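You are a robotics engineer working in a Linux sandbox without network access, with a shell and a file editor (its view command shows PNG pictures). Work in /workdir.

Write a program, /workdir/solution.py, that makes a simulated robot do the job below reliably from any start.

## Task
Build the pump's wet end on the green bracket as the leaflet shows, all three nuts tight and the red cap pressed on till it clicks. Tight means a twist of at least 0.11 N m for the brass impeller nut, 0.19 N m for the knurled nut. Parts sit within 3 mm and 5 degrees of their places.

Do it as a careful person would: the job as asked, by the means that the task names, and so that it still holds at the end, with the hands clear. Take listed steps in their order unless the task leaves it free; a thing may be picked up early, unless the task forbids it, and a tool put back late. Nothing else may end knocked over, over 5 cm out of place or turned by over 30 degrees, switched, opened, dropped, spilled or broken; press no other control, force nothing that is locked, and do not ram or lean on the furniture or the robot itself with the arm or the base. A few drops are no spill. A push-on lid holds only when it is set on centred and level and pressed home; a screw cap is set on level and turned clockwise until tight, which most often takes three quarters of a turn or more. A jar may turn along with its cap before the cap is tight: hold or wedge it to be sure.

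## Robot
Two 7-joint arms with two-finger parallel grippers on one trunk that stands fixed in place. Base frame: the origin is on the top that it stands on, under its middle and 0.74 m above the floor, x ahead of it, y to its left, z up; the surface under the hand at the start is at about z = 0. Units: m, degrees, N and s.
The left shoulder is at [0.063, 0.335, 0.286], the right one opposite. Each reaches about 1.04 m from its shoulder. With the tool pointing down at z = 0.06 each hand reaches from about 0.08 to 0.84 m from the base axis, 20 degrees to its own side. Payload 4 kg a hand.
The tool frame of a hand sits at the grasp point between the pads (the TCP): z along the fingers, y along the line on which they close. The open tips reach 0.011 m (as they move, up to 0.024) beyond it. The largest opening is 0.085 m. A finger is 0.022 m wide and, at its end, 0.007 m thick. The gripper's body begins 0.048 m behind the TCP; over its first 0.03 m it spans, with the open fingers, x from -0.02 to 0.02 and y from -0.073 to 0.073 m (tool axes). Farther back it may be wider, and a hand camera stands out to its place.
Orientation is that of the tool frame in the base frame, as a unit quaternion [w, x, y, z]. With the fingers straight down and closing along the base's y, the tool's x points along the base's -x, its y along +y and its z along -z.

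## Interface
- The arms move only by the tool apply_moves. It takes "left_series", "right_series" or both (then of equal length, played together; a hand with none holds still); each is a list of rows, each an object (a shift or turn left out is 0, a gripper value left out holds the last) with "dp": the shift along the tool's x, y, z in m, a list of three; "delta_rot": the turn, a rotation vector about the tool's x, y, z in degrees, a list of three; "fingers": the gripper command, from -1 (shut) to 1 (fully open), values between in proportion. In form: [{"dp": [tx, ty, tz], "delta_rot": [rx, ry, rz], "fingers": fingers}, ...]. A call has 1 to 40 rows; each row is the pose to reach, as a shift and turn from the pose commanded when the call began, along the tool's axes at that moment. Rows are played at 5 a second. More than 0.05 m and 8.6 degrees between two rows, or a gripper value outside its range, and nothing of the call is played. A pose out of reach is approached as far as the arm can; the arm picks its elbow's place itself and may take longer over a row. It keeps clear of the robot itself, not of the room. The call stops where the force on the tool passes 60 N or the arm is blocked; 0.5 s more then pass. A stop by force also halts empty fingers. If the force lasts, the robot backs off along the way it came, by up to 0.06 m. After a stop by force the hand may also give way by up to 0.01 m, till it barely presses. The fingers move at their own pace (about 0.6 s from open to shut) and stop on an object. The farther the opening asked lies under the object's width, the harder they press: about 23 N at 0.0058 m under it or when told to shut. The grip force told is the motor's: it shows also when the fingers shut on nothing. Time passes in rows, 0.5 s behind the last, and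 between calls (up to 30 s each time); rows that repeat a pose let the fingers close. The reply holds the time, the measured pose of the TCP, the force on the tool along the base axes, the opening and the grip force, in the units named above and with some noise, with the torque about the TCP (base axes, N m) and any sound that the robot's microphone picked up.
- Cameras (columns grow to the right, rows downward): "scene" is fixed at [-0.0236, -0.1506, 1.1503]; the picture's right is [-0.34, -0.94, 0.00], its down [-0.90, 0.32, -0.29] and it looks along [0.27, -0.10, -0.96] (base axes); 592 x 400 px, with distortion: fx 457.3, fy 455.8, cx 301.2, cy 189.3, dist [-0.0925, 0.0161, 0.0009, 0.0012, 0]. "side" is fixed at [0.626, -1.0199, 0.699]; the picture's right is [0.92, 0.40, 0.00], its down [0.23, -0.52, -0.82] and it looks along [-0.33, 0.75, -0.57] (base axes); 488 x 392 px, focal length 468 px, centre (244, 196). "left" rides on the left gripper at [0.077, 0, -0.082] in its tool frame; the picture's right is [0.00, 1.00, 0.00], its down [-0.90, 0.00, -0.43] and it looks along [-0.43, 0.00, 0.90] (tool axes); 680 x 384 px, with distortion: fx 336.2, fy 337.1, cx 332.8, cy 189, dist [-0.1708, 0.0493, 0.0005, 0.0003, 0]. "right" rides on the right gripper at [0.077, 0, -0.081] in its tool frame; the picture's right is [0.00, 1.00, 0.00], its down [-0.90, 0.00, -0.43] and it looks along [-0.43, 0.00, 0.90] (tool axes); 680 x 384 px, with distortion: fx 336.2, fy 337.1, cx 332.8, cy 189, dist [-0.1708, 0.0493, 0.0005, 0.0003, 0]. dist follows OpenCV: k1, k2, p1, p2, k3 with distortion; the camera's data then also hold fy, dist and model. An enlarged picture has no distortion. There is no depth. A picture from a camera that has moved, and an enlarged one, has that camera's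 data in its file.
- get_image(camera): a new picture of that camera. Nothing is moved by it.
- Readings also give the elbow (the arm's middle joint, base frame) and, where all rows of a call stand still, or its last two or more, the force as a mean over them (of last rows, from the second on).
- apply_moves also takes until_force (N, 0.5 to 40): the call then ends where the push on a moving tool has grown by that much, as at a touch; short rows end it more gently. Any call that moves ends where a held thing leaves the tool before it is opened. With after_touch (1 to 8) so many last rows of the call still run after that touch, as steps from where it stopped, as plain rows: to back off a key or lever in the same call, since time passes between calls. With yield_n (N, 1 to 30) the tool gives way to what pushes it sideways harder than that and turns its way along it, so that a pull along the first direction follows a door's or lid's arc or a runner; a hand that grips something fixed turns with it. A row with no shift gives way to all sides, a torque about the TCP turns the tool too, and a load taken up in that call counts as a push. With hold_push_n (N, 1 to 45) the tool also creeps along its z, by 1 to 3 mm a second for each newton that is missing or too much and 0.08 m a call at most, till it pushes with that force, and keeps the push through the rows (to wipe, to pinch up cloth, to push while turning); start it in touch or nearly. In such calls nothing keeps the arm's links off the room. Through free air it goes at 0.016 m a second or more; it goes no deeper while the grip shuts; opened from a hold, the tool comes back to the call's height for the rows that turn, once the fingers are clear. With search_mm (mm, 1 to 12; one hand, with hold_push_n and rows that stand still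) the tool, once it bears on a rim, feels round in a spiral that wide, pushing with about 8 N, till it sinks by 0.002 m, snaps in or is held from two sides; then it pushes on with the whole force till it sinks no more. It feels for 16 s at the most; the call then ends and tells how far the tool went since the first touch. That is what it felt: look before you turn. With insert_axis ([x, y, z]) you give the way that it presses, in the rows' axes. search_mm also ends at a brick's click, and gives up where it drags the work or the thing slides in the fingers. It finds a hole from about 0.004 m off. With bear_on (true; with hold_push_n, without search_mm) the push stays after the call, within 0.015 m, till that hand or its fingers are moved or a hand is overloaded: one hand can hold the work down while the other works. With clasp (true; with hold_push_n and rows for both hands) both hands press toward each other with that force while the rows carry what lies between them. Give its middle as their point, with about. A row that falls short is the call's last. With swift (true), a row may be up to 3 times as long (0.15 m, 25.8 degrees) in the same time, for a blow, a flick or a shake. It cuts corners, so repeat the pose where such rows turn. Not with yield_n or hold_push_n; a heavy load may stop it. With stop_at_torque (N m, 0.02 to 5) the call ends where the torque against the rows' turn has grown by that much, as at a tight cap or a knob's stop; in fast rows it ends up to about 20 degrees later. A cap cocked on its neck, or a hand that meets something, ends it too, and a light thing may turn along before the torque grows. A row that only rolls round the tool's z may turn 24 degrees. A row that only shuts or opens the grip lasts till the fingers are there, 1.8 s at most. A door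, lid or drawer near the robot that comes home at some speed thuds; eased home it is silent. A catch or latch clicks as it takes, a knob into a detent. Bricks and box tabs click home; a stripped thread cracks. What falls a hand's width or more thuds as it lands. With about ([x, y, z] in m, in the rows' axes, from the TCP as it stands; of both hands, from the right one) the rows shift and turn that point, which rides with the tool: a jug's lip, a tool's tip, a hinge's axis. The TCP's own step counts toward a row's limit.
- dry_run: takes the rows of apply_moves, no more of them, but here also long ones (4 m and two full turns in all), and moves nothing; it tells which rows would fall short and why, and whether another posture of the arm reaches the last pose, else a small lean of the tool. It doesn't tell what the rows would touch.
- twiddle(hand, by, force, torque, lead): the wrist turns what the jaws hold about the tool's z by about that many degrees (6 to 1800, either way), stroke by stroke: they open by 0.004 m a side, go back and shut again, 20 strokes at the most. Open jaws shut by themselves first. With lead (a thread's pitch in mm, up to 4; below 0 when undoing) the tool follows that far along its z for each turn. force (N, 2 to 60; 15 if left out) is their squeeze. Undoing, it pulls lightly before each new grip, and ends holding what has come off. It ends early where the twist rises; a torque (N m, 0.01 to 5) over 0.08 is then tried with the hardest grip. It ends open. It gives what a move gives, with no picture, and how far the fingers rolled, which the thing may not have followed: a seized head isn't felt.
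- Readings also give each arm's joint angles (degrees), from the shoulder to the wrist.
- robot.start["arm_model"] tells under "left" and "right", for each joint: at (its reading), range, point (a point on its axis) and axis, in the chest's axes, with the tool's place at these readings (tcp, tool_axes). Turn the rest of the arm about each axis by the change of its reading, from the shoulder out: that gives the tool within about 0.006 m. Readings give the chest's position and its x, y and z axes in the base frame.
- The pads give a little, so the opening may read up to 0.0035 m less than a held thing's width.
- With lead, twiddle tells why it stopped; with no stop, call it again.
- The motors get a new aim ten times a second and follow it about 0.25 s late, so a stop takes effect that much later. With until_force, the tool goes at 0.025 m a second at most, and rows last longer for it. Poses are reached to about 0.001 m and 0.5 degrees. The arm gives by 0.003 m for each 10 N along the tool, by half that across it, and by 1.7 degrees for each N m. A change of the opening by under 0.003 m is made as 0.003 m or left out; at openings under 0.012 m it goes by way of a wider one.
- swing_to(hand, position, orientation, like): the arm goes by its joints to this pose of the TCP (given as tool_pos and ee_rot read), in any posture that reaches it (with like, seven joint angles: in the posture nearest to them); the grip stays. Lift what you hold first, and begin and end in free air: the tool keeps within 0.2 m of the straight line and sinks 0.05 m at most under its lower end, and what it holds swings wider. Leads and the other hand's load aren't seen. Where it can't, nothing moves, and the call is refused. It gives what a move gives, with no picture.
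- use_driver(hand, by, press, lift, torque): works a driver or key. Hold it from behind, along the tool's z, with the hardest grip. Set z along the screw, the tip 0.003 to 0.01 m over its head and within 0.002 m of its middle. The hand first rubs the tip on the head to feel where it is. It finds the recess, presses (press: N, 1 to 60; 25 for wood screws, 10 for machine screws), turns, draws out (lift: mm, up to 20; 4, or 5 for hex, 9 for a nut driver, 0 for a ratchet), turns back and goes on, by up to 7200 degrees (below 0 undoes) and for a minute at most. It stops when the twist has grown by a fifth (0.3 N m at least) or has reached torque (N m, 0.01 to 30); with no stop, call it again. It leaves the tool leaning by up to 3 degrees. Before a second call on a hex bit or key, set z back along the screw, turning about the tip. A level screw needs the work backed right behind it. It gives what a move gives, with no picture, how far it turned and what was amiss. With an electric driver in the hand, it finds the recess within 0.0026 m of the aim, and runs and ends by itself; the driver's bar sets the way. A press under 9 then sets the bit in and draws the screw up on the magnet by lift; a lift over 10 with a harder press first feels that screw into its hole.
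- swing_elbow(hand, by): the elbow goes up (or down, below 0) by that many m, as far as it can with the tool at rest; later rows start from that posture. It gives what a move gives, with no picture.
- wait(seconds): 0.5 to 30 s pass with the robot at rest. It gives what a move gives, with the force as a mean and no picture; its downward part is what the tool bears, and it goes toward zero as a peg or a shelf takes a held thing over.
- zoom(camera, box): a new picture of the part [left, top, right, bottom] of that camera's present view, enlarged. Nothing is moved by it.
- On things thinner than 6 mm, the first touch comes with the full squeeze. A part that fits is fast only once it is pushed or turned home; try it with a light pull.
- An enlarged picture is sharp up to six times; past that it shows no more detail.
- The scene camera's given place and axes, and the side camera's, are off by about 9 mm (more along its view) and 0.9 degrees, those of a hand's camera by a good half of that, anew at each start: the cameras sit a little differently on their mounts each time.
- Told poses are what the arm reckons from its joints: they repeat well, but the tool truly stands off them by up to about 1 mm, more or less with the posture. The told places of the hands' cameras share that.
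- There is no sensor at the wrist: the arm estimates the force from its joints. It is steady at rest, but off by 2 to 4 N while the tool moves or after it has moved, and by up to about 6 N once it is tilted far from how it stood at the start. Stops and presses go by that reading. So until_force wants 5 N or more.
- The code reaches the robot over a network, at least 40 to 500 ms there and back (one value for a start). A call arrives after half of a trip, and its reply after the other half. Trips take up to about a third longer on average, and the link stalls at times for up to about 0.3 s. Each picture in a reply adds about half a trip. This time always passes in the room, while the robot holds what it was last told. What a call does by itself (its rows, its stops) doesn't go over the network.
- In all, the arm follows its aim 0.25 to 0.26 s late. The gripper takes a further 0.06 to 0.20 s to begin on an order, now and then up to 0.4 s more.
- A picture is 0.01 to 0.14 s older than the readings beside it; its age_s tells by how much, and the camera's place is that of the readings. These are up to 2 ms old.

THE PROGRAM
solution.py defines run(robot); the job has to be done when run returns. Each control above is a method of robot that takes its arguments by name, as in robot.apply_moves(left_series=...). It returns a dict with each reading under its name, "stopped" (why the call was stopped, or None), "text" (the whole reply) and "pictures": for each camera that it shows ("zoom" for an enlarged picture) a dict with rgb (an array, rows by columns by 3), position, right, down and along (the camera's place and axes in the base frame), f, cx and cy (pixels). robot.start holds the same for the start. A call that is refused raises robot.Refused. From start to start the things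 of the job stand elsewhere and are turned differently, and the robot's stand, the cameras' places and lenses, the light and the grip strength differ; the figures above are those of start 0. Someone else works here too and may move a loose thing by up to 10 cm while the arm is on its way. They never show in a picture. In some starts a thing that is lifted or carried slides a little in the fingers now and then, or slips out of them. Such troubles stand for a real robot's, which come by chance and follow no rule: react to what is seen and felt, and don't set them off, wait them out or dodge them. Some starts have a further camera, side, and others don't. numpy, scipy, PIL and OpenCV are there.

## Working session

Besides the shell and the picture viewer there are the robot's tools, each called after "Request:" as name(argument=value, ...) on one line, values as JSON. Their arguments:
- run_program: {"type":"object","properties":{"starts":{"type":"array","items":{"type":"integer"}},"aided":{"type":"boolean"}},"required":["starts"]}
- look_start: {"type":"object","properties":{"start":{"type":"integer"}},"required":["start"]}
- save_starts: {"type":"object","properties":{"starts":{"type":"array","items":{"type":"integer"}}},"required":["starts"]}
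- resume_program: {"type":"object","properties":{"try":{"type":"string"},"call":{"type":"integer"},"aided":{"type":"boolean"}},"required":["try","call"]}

Start 0 reads:
time: 0.0
left_tool_pos: [0.4579, 0.0427, 0.3912]
left_ee_rot: [0.001, 0.0, 1.0, -0.001]
left_force: [0.0, 0.0, 0.0]
left_ft_torque: [0.0, 0.0, 0.0]
left_grip_width: 0.0852
left_grip_force: 0.0
left_joint angles: [30.6, 25.4, -9.3, 58.7, 4.0, 96.1, 141.4]
left_elbow: [0.2171, 0.2432, 0.666]
right_tool_pos: [0.3779, -0.4624, 0.3199]
right_ee_rot: [0.0, -0.001, 1.0, -0.001]
right_force: [0.0, 0.0, 0.0]
right_ft_torque: [0.0, 0.0, 0.0]
right_grip_width: 0.0852
right_grip_force: 0.1
right_joint angles: [0.0, 5.1, 25.3, 99.2, -2.2, 76.2, -154.2]
right_elbow: [0.1, -0.336, 0.7051]
chest position: [-0.0, 0.0, 0.2858]
chest axes: [[1.0, 0.0, 0.0], [0.0, 1.0, 0.0], [0.0, 0.0, 1.0]]
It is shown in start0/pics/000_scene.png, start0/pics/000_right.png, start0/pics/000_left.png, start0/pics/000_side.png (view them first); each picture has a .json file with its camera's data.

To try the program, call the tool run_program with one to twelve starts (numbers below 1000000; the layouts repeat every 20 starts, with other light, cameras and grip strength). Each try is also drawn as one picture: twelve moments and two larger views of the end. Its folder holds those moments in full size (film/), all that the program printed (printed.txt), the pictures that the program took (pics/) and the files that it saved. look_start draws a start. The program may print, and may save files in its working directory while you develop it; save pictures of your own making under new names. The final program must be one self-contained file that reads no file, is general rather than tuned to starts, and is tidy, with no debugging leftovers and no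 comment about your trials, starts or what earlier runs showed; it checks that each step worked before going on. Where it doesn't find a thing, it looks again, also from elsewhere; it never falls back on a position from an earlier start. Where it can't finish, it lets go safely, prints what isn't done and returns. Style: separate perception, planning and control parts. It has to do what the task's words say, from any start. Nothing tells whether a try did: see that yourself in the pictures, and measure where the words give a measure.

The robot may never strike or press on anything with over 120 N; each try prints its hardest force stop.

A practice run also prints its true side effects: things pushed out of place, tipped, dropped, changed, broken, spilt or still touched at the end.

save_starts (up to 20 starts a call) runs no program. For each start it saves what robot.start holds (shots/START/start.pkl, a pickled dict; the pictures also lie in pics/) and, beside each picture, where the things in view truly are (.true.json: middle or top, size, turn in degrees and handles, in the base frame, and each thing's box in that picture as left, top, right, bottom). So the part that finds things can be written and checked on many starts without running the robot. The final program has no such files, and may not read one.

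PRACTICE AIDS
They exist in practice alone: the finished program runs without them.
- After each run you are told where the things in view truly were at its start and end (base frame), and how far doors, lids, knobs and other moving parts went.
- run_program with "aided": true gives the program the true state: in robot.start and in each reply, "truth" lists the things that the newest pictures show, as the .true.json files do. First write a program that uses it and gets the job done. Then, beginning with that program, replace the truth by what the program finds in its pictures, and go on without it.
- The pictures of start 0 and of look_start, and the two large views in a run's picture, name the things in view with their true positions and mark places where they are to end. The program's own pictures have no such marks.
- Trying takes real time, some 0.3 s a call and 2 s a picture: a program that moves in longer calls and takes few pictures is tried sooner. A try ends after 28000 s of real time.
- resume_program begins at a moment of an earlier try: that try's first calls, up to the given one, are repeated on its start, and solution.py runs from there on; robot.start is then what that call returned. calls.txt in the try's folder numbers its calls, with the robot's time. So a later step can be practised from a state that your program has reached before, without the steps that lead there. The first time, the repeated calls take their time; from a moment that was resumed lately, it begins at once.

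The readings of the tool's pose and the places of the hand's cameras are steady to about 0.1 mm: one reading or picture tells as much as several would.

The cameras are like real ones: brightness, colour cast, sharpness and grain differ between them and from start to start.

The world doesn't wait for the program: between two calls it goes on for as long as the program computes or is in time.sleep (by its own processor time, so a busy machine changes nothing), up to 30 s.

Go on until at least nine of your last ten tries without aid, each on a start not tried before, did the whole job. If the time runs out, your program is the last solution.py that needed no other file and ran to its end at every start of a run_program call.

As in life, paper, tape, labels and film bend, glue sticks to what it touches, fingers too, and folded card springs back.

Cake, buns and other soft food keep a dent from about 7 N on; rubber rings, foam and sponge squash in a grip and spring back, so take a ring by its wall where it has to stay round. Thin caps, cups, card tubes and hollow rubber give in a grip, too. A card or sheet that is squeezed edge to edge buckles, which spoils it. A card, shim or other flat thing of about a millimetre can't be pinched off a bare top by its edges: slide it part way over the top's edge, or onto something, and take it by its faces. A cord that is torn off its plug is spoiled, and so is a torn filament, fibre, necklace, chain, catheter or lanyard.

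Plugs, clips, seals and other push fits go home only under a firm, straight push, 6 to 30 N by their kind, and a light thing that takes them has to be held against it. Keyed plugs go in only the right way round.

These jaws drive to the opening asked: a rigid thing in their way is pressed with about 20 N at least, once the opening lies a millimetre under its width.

```bash
cd /workdir && ls -laR . | head -50 && cat start0/pics/*.json && nproc && free -g && python3 -V
```

```text
.:
total 16
drwxr-xr-x  4 agent agent 4096 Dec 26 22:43 .
drwxr-xr-x 22 root  root  4096 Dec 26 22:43 ..
drwxr-xr-x  2 agent agent 4096 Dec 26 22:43 pics
drwxr-xr-x  3 agent agent 4096 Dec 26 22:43 start0

./pics:
total 8
drwxr-xr-x 2 agent agent 4096 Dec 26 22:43 .
drwxr-xr-x 4 agent agent 4096 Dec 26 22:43 ..

./start0:
total 12
drwxr-xr-x 3 agent agent 4096 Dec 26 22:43 .
drwxr-xr-x 4 agent agent 4096 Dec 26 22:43 ..
drwxr-xr-x 2 agent agent 4096 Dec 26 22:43 pics

./start0/pics:
total 1396
drwxr-xr-x 2 agent agent   4096 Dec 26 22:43 .
drwxr-xr-x 3 agent agent   4096 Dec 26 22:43 ..
-rw-r--r-- 1 agent agent    271 Jan  1  1970 000_left.json
-rw-r--r-- 1 agent agent 423623 Jan  1  1970 000_left.png
-rw-r--r-- 1 agent agent    276 Jan  1  1970 000_right.json
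-rw-r--r-- 1 agent agent 327737 Jan  1  1970 000_right.png
-rw-r--r-- 1 agent agent    277 Jan  1  1970 000_scene.json
-rw-r--r-- 1 agent agent 350287 Jan  1  1970 000_scene.png
-rw-r--r-- 1 agent agent    195 Jan  1  1970 000_side.json
-rw-r--r-- 1 agent agent 292529 Jan  1  1970 000_side.png
{"position": [0.3813, 0.0432, 0.4728], "right": [-0.0002, 1.0, -0.002], "down": [0.902, 0.001, 0.4316], "along": [0.4316, -0.0017, -0.902], "f": 336.2, "cx": 332.8, "cy": 189.0, "fy": 337.1, "dist": [-0.1708, 0.0493, 0.0005, 0.0003, 0], "model": "radial", "age_s": 0.035}{"position": [0.3005, -0.4624, 0.4008], "right": [-0.0017, 1.0, -0.0022], "down": [0.9024, 0.0025, 0.4308], "along": [0.4308, -0.0012, -0.9024], "f": 336.2, "cx": 332.8, "cy": 189.0, "fy": 337.1, "dist": [-0.1708, 0.0493, 0.0005, 0.0003, 0], "model": "radial", "age_s": 0.029}{"position": [-0.0236, -0.1506, 1.1503], "right": [-0.336, -0.9419, 0.0], "down": [-0.9014, 0.3215, -0.2899], "along": [0.273, -0.0974, -0.9571], "f": 457.3, "cx": 301.2, "cy": 189.3, "fy": 455.8, "dist": [-0.0925, 0.0161, 0.0009, 0.0012, 0], "model": "radial", "age_s": 0.025}{"position": [0.626, -1.0199, 0.699], "right": [0.9156, 0.4022, 0.0], "down": [0.2288, -0.5208, -0.8224], "along": [-0.3307, 0.753, -0.5689], "f": 468.3, "cx": 244.0, "cy": 196.0, "age_s": 0.028}2
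               total        used        free      shared  buff/cache   available
Mem:               3           0           3           0           0           3
Swap:              0           0           0
Python 3.13.15
```

View /workdir/start0/pics/000_scene.png

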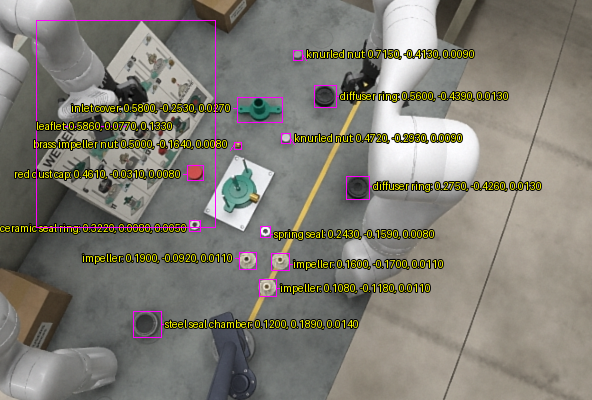

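View /workdir/start0/pics/000_right.png

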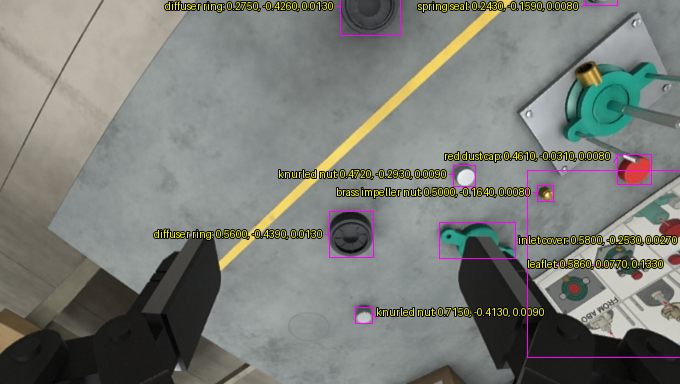

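View /workdir/start0/pics/000_left.png

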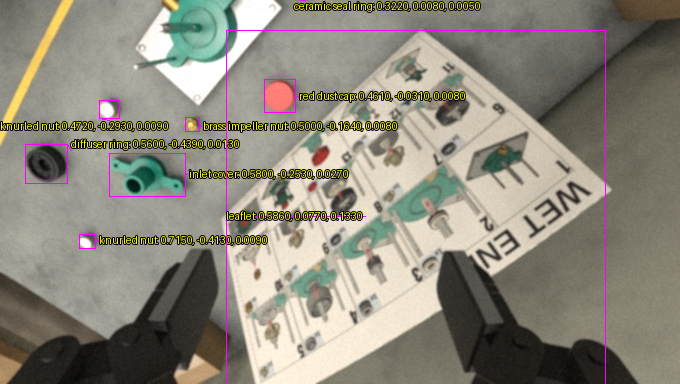

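View /workdir/start0/pics/000_side.png

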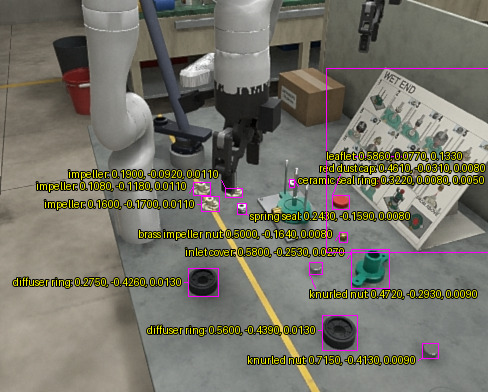

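Request:
save_starts(starts=[0,1,2,3,4,5,6,7,8,9,10,11,12,13,14,15,16,17,18,19])

```text
shots/0: start.pkl, pics/000_scene.true.json, pics/000_right.true.json, pics/000_left.true.json, pics/000_side.true.json
shots/1: start.pkl, pics/000_scene.true.json, pics/000_right.true.json, pics/000_left.true.json, pics/000_side.true.json
shots/2: start.pkl, pics/000_scene.true.json, pics/000_right.true.json, pics/000_left.true.json, pics/000_side.true.json
shots/3: start.pkl, pics/000_scene.true.json, pics/000_right.true.json, pics/000_left.true.json, pics/000_side.true.json
shots/4: start.pkl, pics/000_scene.true.json, pics/000_right.true.json, pics/000_left.true.json, pics/000_side.true.json
shots/5: start.pkl, pics/000_scene.true.json, pics/000_right.true.json, pics/000_left.true.json, pics/000_side.true.json
shots/6: start.pkl, pics/000_scene.true.json, pics/000_right.true.json, pics/000_left.true.json, pics/000_side.true.json
shots/7: start.pkl, pics/000_scene.true.json, pics/000_right.true.json, pics/000_left.true.json, pics/000_side.true.json
shots/8: start.pkl, pics/000_scene.true.json, pics/000_right.true.json, pics/000_left.true.json, pics/000_side.true.json
shots/9: start.pkl, pics/000_scene.true.json, pics/000_right.true.json, pics/000_left.true.json, pics/000_side.true.json
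shots/10: start.pkl, pics/000_scene.true.json, pics/000_right.true.json, pics/000_left.true.json, pics/000_side.true.json
shots/11: start.pkl, pics/000_scene.true.json, pics/000_right.true.json, pics/000_left.true.json, pics/000_side.true.json
shots/12: start.pkl, pics/000_scene.true.json, pics/000_right.true.json, pics/000_left.true.json, pics/000_side.true.json
shots/13: start.pkl, pics/000_scene.true.json, pics/000_right.true.json, pics/000_left.true.json, pics/000_side.true.json
shots/14: start.pkl, pics/000_scene.true.json, pics/000_right.true.json, pics/000_left.true.json, pics/000_side.true.json
shots/15: start.pkl, pics/000_scene.true.json, pics/000_right.true.json, pics/000_left.true.json, pics/000_side.true.json
shots/16: start.pkl, pics/000_scene.true.json, pics/000_right.true.json, pics/000_left.true.json, pics/000_side.true.json
shots/17: start.pkl, pics/000_scene.true.json, pics/000_right.true.json, pics/000_left.true.json, pics/000_side.true.json
shots/18: start.pkl, pics/000_scene.true.json, pics/000_right.true.json, pics/000_left.true.json, pics/000_side.true.json
shots/19: start.pkl, pics/000_scene.true.json, pics/000_right.true.json, pics/000_left.true.json, pics/000_side.true.json
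```

```bash
cd /workdir && ls shots/0 shots/0/pics && cat shots/0/pics/000_scene.true.json && python3 -c "
import pickle,pprint
d=pickle.load(open('shots/0/start.pkl','rb'))
for k,v in d.items():
    if k=='pictures':
        for c,p in v.items(): print(c,{a:(b.shape if hasattr(b,'shape') else b) for a,b in p.items()})
    else: print(k,repr(v))
"; pip list 2>/dev/null
```

```text
shots/0:
pics
start.pkl

shots/0/pics:
000_left.json
000_left.png
000_left.true.json
000_right.json
000_right.png
000_right.true.json
000_scene.json
000_scene.png
000_scene.true.json
000_side.json
000_side.png
000_side.true.json
{"time_s": 0.0, "things": [{"name": "ceramic seal ring", "centre": [0.322, 0.008, 0.005], "size": [0.026, 0.026, 0.009], "yaw": -22.0, "tilt": 0, "foot_top_z": [0.0, 0.009], "box": [189, 220, 200, 231]}, {"name": "spring seal", "centre": [0.243, -0.159, 0.008], "size": [0.024, 0.024, 0.016], "yaw": 63.0, "tilt": 0, "foot_top_z": [0.0, 0.017], "box": [260, 226, 270, 237]}, {"name": "steel seal chamber", "centre": [0.12, 0.189, 0.014], "size": [0.06, 0.06, 0.027], "yaw": 18.0, "tilt": 0, "foot_top_z": [0.0, 0.027], "box": [133, 311, 161, 337]}, {"name": "impeller", "centre": [0.108, -0.118, 0.011], "size": [0.044, 0.044, 0.022], "yaw": -21.0, "tilt": 0, "foot_top_z": [0.0, 0.022], "box": [259, 279, 276, 296]}, {"name": "impeller", "centre": [0.16, -0.17, 0.011], "size": [0.044, 0.044, 0.022], "yaw": 139.0, "tilt": 0, "foot_top_z": [0.0, 0.022], "box": [271, 253, 289, 270]}, {"name": "impeller", "centre": [0.19, -0.092, 0.011], "size": [0.044, 0.044, 0.022], "yaw": -131.0, "tilt": 0, "foot_top_z": [0.0, 0.022], "box": [239, 252, 256, 269]}, {"name": "diffuser ring", "centre": [0.275, -0.426, 0.013], "size": [0.06, 0.06, 0.025], "yaw": 15.0, "tilt": 0, "foot_top_z": [0.0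, 0.025], "box": [346, 176, 369, 199]}, {"name": "diffuser ring", "centre": [0.56, -0.439, 0.013], "size": [0.06, 0.06, 0.025], "yaw": 135.0, "tilt": 0, "foot_top_z": [0.0, 0.025], "box": [314, 85, 336, 107]}, {"name": "inlet cover", "centre": [0.58, -0.253, 0.027], "size": [0.126, 0.06, 0.054], "yaw": 70.0, "tilt": 0, "foot_top_z": [0.0, 0.054], "box": [237, 97, 282, 122]}, {"name": "brass impeller nut", "centre": [0.5, -0.164, 0.008], "size": [0.016, 0.018, 0.016], "yaw": 28.0, "tilt": 0, "foot_top_z": [0.0, 0.017], "box": [234, 142, 241, 149]}, {"name": "knurled nut", "centre": [0.715, -0.413, 0.009], "size": [0.024, 0.025, 0.017], "yaw": -132.0, "tilt": 0, "foot_top_z": [0.0, 0.017], "box": [293, 50, 302, 60]}, {"name": "knurled nut", "centre": [0.472, -0.293, 0.009], "size": [0.024, 0.025, 0.017], "yaw": 126.0, "tilt": 0, "foot_top_z": [0.0, 0.017], "box": [281, 133, 290, 143]}, {"name": "red dust cap", "centre": [0.461, -0.031, 0.008], "size": [0.041, 0.041, 0.015], "yaw": 44.0, "tilt": 0, "foot_top_z": [0.0, 0.015], "box": [187, 165, 203, 180]}, {"name": "leaflet", "centre": [0.586, 0.077, 0.133], "size": [0.42, 0.193, 0.265], "yaw": -46.0, "tilt": 0, "foot_top_z": [0.0, 0.265], "box": [36, 20, 215, 227]}]}stopped None
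text 'time: 0.0\nleft_tool_pos: [0.4579, 0.0427, 0.3912]\nleft_ee_rot: [0.001, 0.0, 1.0, -0.001]\nleft_force: [0.0, 0.0, 0.0]\nleft_ft_torque: [0.0, 0.0, 0.0]\nleft_grip_width: 0.0852\nleft_grip_force: 0.0\nleft_joint angles: [30.6, 25.4, -9.3, 58.7, 4.0, 96.1, 141.4]\nleft_elbow: [0.2171, 0.2432, 0.666]\nright_tool_pos: [0.3779, -0.4624, 0.3199]\nright_ee_rot: [0.0, -0.001, 1.0, -0.001]\nright_force: [0.0, 0.0, 0.0]\nright_ft_torque: [0.0, 0.0, 0.0]\nright_grip_width: 0.0852\nright_grip_force: 0.1\nright_joint angles: [0.0, 5.1, 25.3, 99.2, -2.2, 76.2, -154.2]\nright_elbow: [0.1, -0.336, 0.7051]\nchest position: [-0.0, 0.0, 0.2858]\nchest axes: [[1.0, 0.0, 0.0], [0.0, 1.0, 0.0], [0.0, 0.0, 1.0]]'
time 0.0
left_tool_pos [0.4579, 0.0427, 0.3912]
left_ee_rot [0.001, 0.0, 1.0, -0.001]
left_force [0.0, 0.0, 0.0]
left_ft_torque [0.0, 0.0, 0.0]
left_grip_width 0.0852
left_grip_force 0.0
left_joint angles [30.6, 25.4, -9.3, 58.7, 4.0, 96.1, 141.4]
left_elbow [0.2171, 0.2432, 0.666]
right_tool_pos [0.3779, -0.4624, 0.3199]
right_ee_rot [0.0, -0.001, 1.0, -0.001]
right_force [0.0, 0.0, 0.0]
right_ft_torque [0.0, 0.0, 0.0]
right_grip_width 0.0852
right_grip_force 0.1
right_joint angles [0.0, 5.1, 25.3, 99.2, -2.2, 76.2, -154.2]
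right_elbow [0.1, -0.336, 0.7051]
chest position [-0.0, 0.0, 0.2858]
chest axes [[1.0, 0.0, 0.0], [0.0, 1.0, 0.0], [0.0, 0.0, 1.0]]
scene {'position': (3,), 'right': (3,), 'down': (3,), 'along': (3,), 'f': 457.3, 'cx': 301.2, 'cy': 189.3, 'fy': 455.8, 'dist': (5,), 'model': 'radial', 'age_s': 0.025, 'rgb': (400, 592, 3)}
right {'position': (3,), 'right': (3,), 'down': (3,), 'along': (3,), 'f': 336.2, 'cx': 332.8, 'cy': 189.0, 'fy': 337.1, 'dist': (5,), 'model': 'radial', 'age_s': 0.029, 'rgb': (384, 680, 3)}
left {'position': (3,), 'right': (3,), 'down': (3,), 'along': (3,), 'f': 336.2, 'cx': 332.8, 'cy': 189.0, 'fy': 337.1, 'dist': (5,), 'model': 'radial', 'age_s': 0.035, 'rgb': (384, 680, 3)}
side {'position': (3,), 'right': (3,), 'down': (3,), 'along': (3,), 'f': 468.3, 'cx': 244.0, 'cy': 196.0, 'age_s': 0.028, 'rgb': (392, 488, 3)}
arm_model {'left': {'at': [30.62, 25.43, -9.26, 58.65, 3.96, 96.1, 141.42], 'range': [[-175.0, 175.0], [-126.0, 126.0], [-175.0, 175.0], [2.0, 145.0], [-175.0, 175.0], [-117.0, 117.0], [-175.0, 175.0]], 'point': [[0.06, 0.33, -0.1283], [0.0627, 0.3346, 0.0], [0.1437, 0.2941, 0.19], [0.2175, 0.2432, 0.3805], [0.3755, 0.109, 0.4034], [0.4577, 0.0432, 0.4148], [0.4577, 0.0429, 0.2474]], 'axis': [[0.0, 0.0, -1.0], [0.5093, 0.8606, 0.0], [0.3695, -0.2187, 0.9031], [0.6278, 0.7753, -0.0691], [0.7773, -0.6198, 0.1079], [0.6235, 0.7818, -0.0004], [0.0009, -0.0013, -1.0]], 'slides': [False, False, False, False, False, False, False], 'tcp': [0.4579, 0.0427, 0.1053], 'tool_axes': [[-1.0, -0.0001, -0.0009], [-0.0001, 1.0, -0.0013], [0.0009, -0.0013, -1.0]]}, 'right': {'at': [0.04, 5.08, 25.29, 99.22, -2.16, 76.15, -154.24], 'range': [[-175.0, 175.0], [-126.0, 126.0], [-175.0, 175.0], [2.0, 145.0], [-175.0, 175.0], [-117.0, 117.0], [-175.0, 175.0]], 'point':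 [[0.06, -0.33, -0.1283], [0.06, -0.3354, 0.0], [0.0786, -0.3417, 0.2096], [0.0999, -0.336, 0.4189], [0.285, -0.418, 0.3689], [0.3778, -0.4624, 0.3437], [0.3779, -0.4625, 0.1762]], 'axis': [[0.0, 0.0, 1.0], [-0.0007, 1.0, 0.0], [-0.0885, -0.0001, -0.9961], [0.4249, 0.9045, -0.0378], [-0.8751, 0.4211, 0.2386], [0.4333, 0.9012, -0.0011], [-0.0002, 0.0014, 1.0]], 'slides': [False, False, False, False, False, False, False], 'tcp': [0.378, -0.4627, 0.0342], 'tool_axes': [[-1.0, -0.0014, -0.0002], [-0.0014, 1.0, -0.0014], [0.0002, -0.0014, -1.0]]}}
```

```bash
cd /workdir && mkdir -p tmp && python3 -c "
import pickle,cv2,numpy as np,json
ims=[]
for s in range(20):
    d=pickle.load(open(f'shots/{s}/start.pkl','rb'))
    p=d['pictures']
    print(s,list(p),{c:(p[c]['rgb'].shape[:2],p[c]['f']) for c in p},d['left_tool_pos'],d['right_tool_pos'],d['chest position'],p['scene']['position'])
    im=cv2.resize(p['scene']['rgb'],(592,400))[:,:,::-1].copy()
    cv2.putText(im,str(s),(5,25),0,1,(0,255,255),2)
    ims.append(im)
for k in range(0,20,6):
    g=ims[k:k+6]
    while len(g)<6: g.append(np.zeros_like(g[0]))
    cv2.imwrite(f'tmp/m{k}.png',np.vstack([np.hstack(g[:3]),np.hstack(g[3:])]))
"
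```

```text
0 ['scene', 'right', 'left', 'side'] {'scene': ((400, 592), 457.3), 'right': ((384, 680), 336.2), 'left': ((384, 680), 336.2), 'side': ((392, 488), 468.3)} [0.4579, 0.0427, 0.3912] [0.3779, -0.4624, 0.3199] [-0.0, 0.0, 0.2858] [-0.0236 -0.1506  1.1503]
1 ['scene', 'right', 'left', 'side'] {'scene': ((400, 592), 463.5), 'right': ((384, 680), 336.2), 'left': ((384, 680), 336.2), 'side': ((392, 488), 434.5)} [0.4404, 0.4462, 0.3835] [0.3741, 0.0385, 0.2959] [-0.0, 0.0001, 0.2859] [0.7531 0.0343 0.9647]
2 ['scene', 'right', 'left', 'side'] {'scene': ((400, 592), 514.6), 'right': ((384, 680), 336.2), 'left': ((384, 680), 336.2), 'side': ((392, 488), 415.0)} [0.4086, 0.2109, 0.3401] [0.3548, -0.1255, 0.3987] [0.0001, 0.0, 0.2859] [-0.1474  0.044   1.121 ]
3 ['scene', 'right', 'left', 'side'] {'scene': ((400, 592), 482.5), 'right': ((384, 680), 336.2), 'left': ((384, 680), 336.2), 'side': ((392, 488), 435.5)} [0.4244, 0.4613, 0.3965] [0.371, 0.0635, 0.2961] [-0.0, 0.0001, 0.2859] [-0.1458  0.0995  1.128 ]
4 ['scene', 'right', 'left', 'side'] {'scene': ((400, 592), 463.8), 'right': ((384, 680), 336.2), 'left': ((384, 680), 336.2), 'side': ((392, 488), 455.4)} [0.334, 0.3159, 0.3704] [0.4592, -0.0203, 0.3807] [-0.0002, 0.0, 0.2859] [ 0.0114 -0.047   1.1187]
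5 ['scene', 'right', 'left', 'side'] {'scene': ((400, 592), 421.0), 'right': ((384, 680), 336.2), 'left': ((384, 680), 336.2), 'side': ((392, 488), 535.9)} [0.3467, 0.1464, 0.4252] [0.442, -0.1272, 0.3222] [0.0001, 0.0001, 0.2857] [-0.0864  0.0891  1.0947]
6 ['scene', 'right', 'left', 'side'] {'scene': ((400, 592), 514.6), 'right': ((384, 680), 336.2), 'left': ((384, 680), 336.2), 'side': ((392, 488), 538.5)} [0.5422, 0.0314, 0.3324] [0.3034, -0.2225, 0.4019] [-0.0, -0.0001, 0.2857] [ 0.3395 -0.1337  1.1449]
7 ['scene', 'right', 'left', 'side'] {'scene': ((400, 592), 470.1), 'right': ((384, 680), 336.2), 'left': ((384, 680), 336.2), 'side': ((392, 488), 409.5)} [0.4447, 0.4418, 0.3731] [0.3726, -0.0493, 0.3164] [-0.0, 0.0001, 0.2859] [0.0428 0.0393 1.1267]
8 ['scene', 'right', 'left', 'side'] {'scene': ((400, 592), 500.6), 'right': ((384, 680), 336.2), 'left': ((384, 680), 336.2), 'side': ((392, 488), 397.9)} [0.4745, 0.4096, 0.3674] [0.3729, -0.0511, 0.3201] [0.0001, -0.0001, 0.2856] [0.0171 0.1913 1.0693]
9 ['scene', 'right', 'left', 'side'] {'scene': ((400, 592), 479.1), 'right': ((384, 680), 336.2), 'left': ((384, 680), 336.2), 'side': ((392, 488), 538.5)} [0.3488, 0.3005, 0.3682] [0.4427, -0.1237, 0.33] [0.0001, 0.0001, 0.2857] [0.12   0.2548 1.0833]
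10 ['scene', 'right', 'left', 'side'] {'scene': ((400, 592), 514.6), 'right': ((384, 680), 336.2), 'left': ((384, 680), 336.2), 'side': ((392, 488), 497.0)} [0.4228, 0.1809, 0.3644] [0.3401, -0.16, 0.4104] [0.0001, -0.0002, 0.2859] [ 0.3922 -0.2614  1.1208]
11 ['scene', 'right', 'left', 'side'] {'scene': ((400, 592), 502.8), 'right': ((384, 680), 336.2), 'left': ((384, 680), 336.2), 'side': ((392, 488), 445.3)} [0.3637, 0.095, 0.3594] [0.4144, -0.1995, 0.3415] [-0.0, -0.0, 0.2859] [ 0.0499 -0.2238  1.138 ]
12 ['scene', 'right', 'left', 'side'] {'scene': ((400, 592), 371.0), 'right': ((384, 680), 336.2), 'left': ((384, 680), 336.2), 'side': ((392, 488), 425.4)} [0.3662, 0.2785, 0.4014] [0.3676, -0.0786, 0.394] [-0.0, -0.0001, 0.2857] [-0.0044 -0.0054  1.058 ]
13 ['scene', 'right', 'left', 'side'] {'scene': ((400, 592), 365.9), 'right': ((384, 680), 336.2), 'left': ((384, 680), 336.2), 'side': ((392, 488), 415.3)} [0.4572, 0.0485, 0.4182] [0.4667, -0.4124, 0.3673] [0.0, 0.0, 0.2856] [ 0.0724 -0.0482  1.1381]
14 ['scene', 'right', 'left', 'side'] {'scene': ((400, 592), 514.6), 'right': ((384, 680), 336.2), 'left': ((384, 680), 336.2), 'side': ((392, 488), 445.9)} [0.3456, 0.3034, 0.4024] [0.3673, -0.0799, 0.4217] [-0.0, -0.0, 0.2859] [-0.127   0.0642  1.1102]
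15 ['scene', 'right', 'left', 'side'] {'scene': ((400, 592), 481.0), 'right': ((384, 680), 336.2), 'left': ((384, 680), 336.2), 'side': ((392, 488), 538.5)} [0.4587, 0.0342, 0.3642] [0.5145, -0.4906, 0.3163] [0.0001, -0.0002, 0.2857] [ 0.3767 -0.1478  1.1441]
16 ['scene', 'right', 'left', 'side'] {'scene': ((400, 592), 372.2), 'right': ((384, 680), 336.2), 'left': ((384, 680), 336.2), 'side': ((392, 488), 400.2)} [0.3162, 0.2044, 0.4026] [0.361, -0.1059, 0.3704] [-0.0001, -0.0, 0.2859] [ 0.0799 -0.0105  1.0873]
17 ['scene', 'right', 'left', 'side'] {'scene': ((400, 592), 514.6), 'right': ((384, 680), 336.2), 'left': ((384, 680), 336.2), 'side': ((392, 488), 433.2)} [0.3572, 0.2897, 0.3504] [0.3759, -0.0125, 0.3921] [0.0002, -0.0, 0.286] [-0.0101  0.3055  1.0808]
18 ['scene', 'right', 'left', 'side'] {'scene': ((400, 592), 450.2), 'right': ((384, 680), 336.2), 'left': ((384, 680), 336.2), 'side': ((392, 488), 538.5)} [0.4597, -0.0095, 0.4139] [0.4532, -0.4756, 0.3398] [-0.0001, 0.0001, 0.2859] [ 0.3161 -0.0167  1.0681]
19 ['scene', 'right', 'left', 'side'] {'scene': ((400, 592), 484.0), 'right': ((384, 680), 336.2), 'left': ((384, 680), 336.2), 'side': ((392, 488), 460.5)} [0.3514, 0.1351, 0.4179] [0.3827, -0.2553, 0.3685] [-0.0001, -0.0001, 0.2856] [ 0.3511 -0.2464  1.1385]
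```

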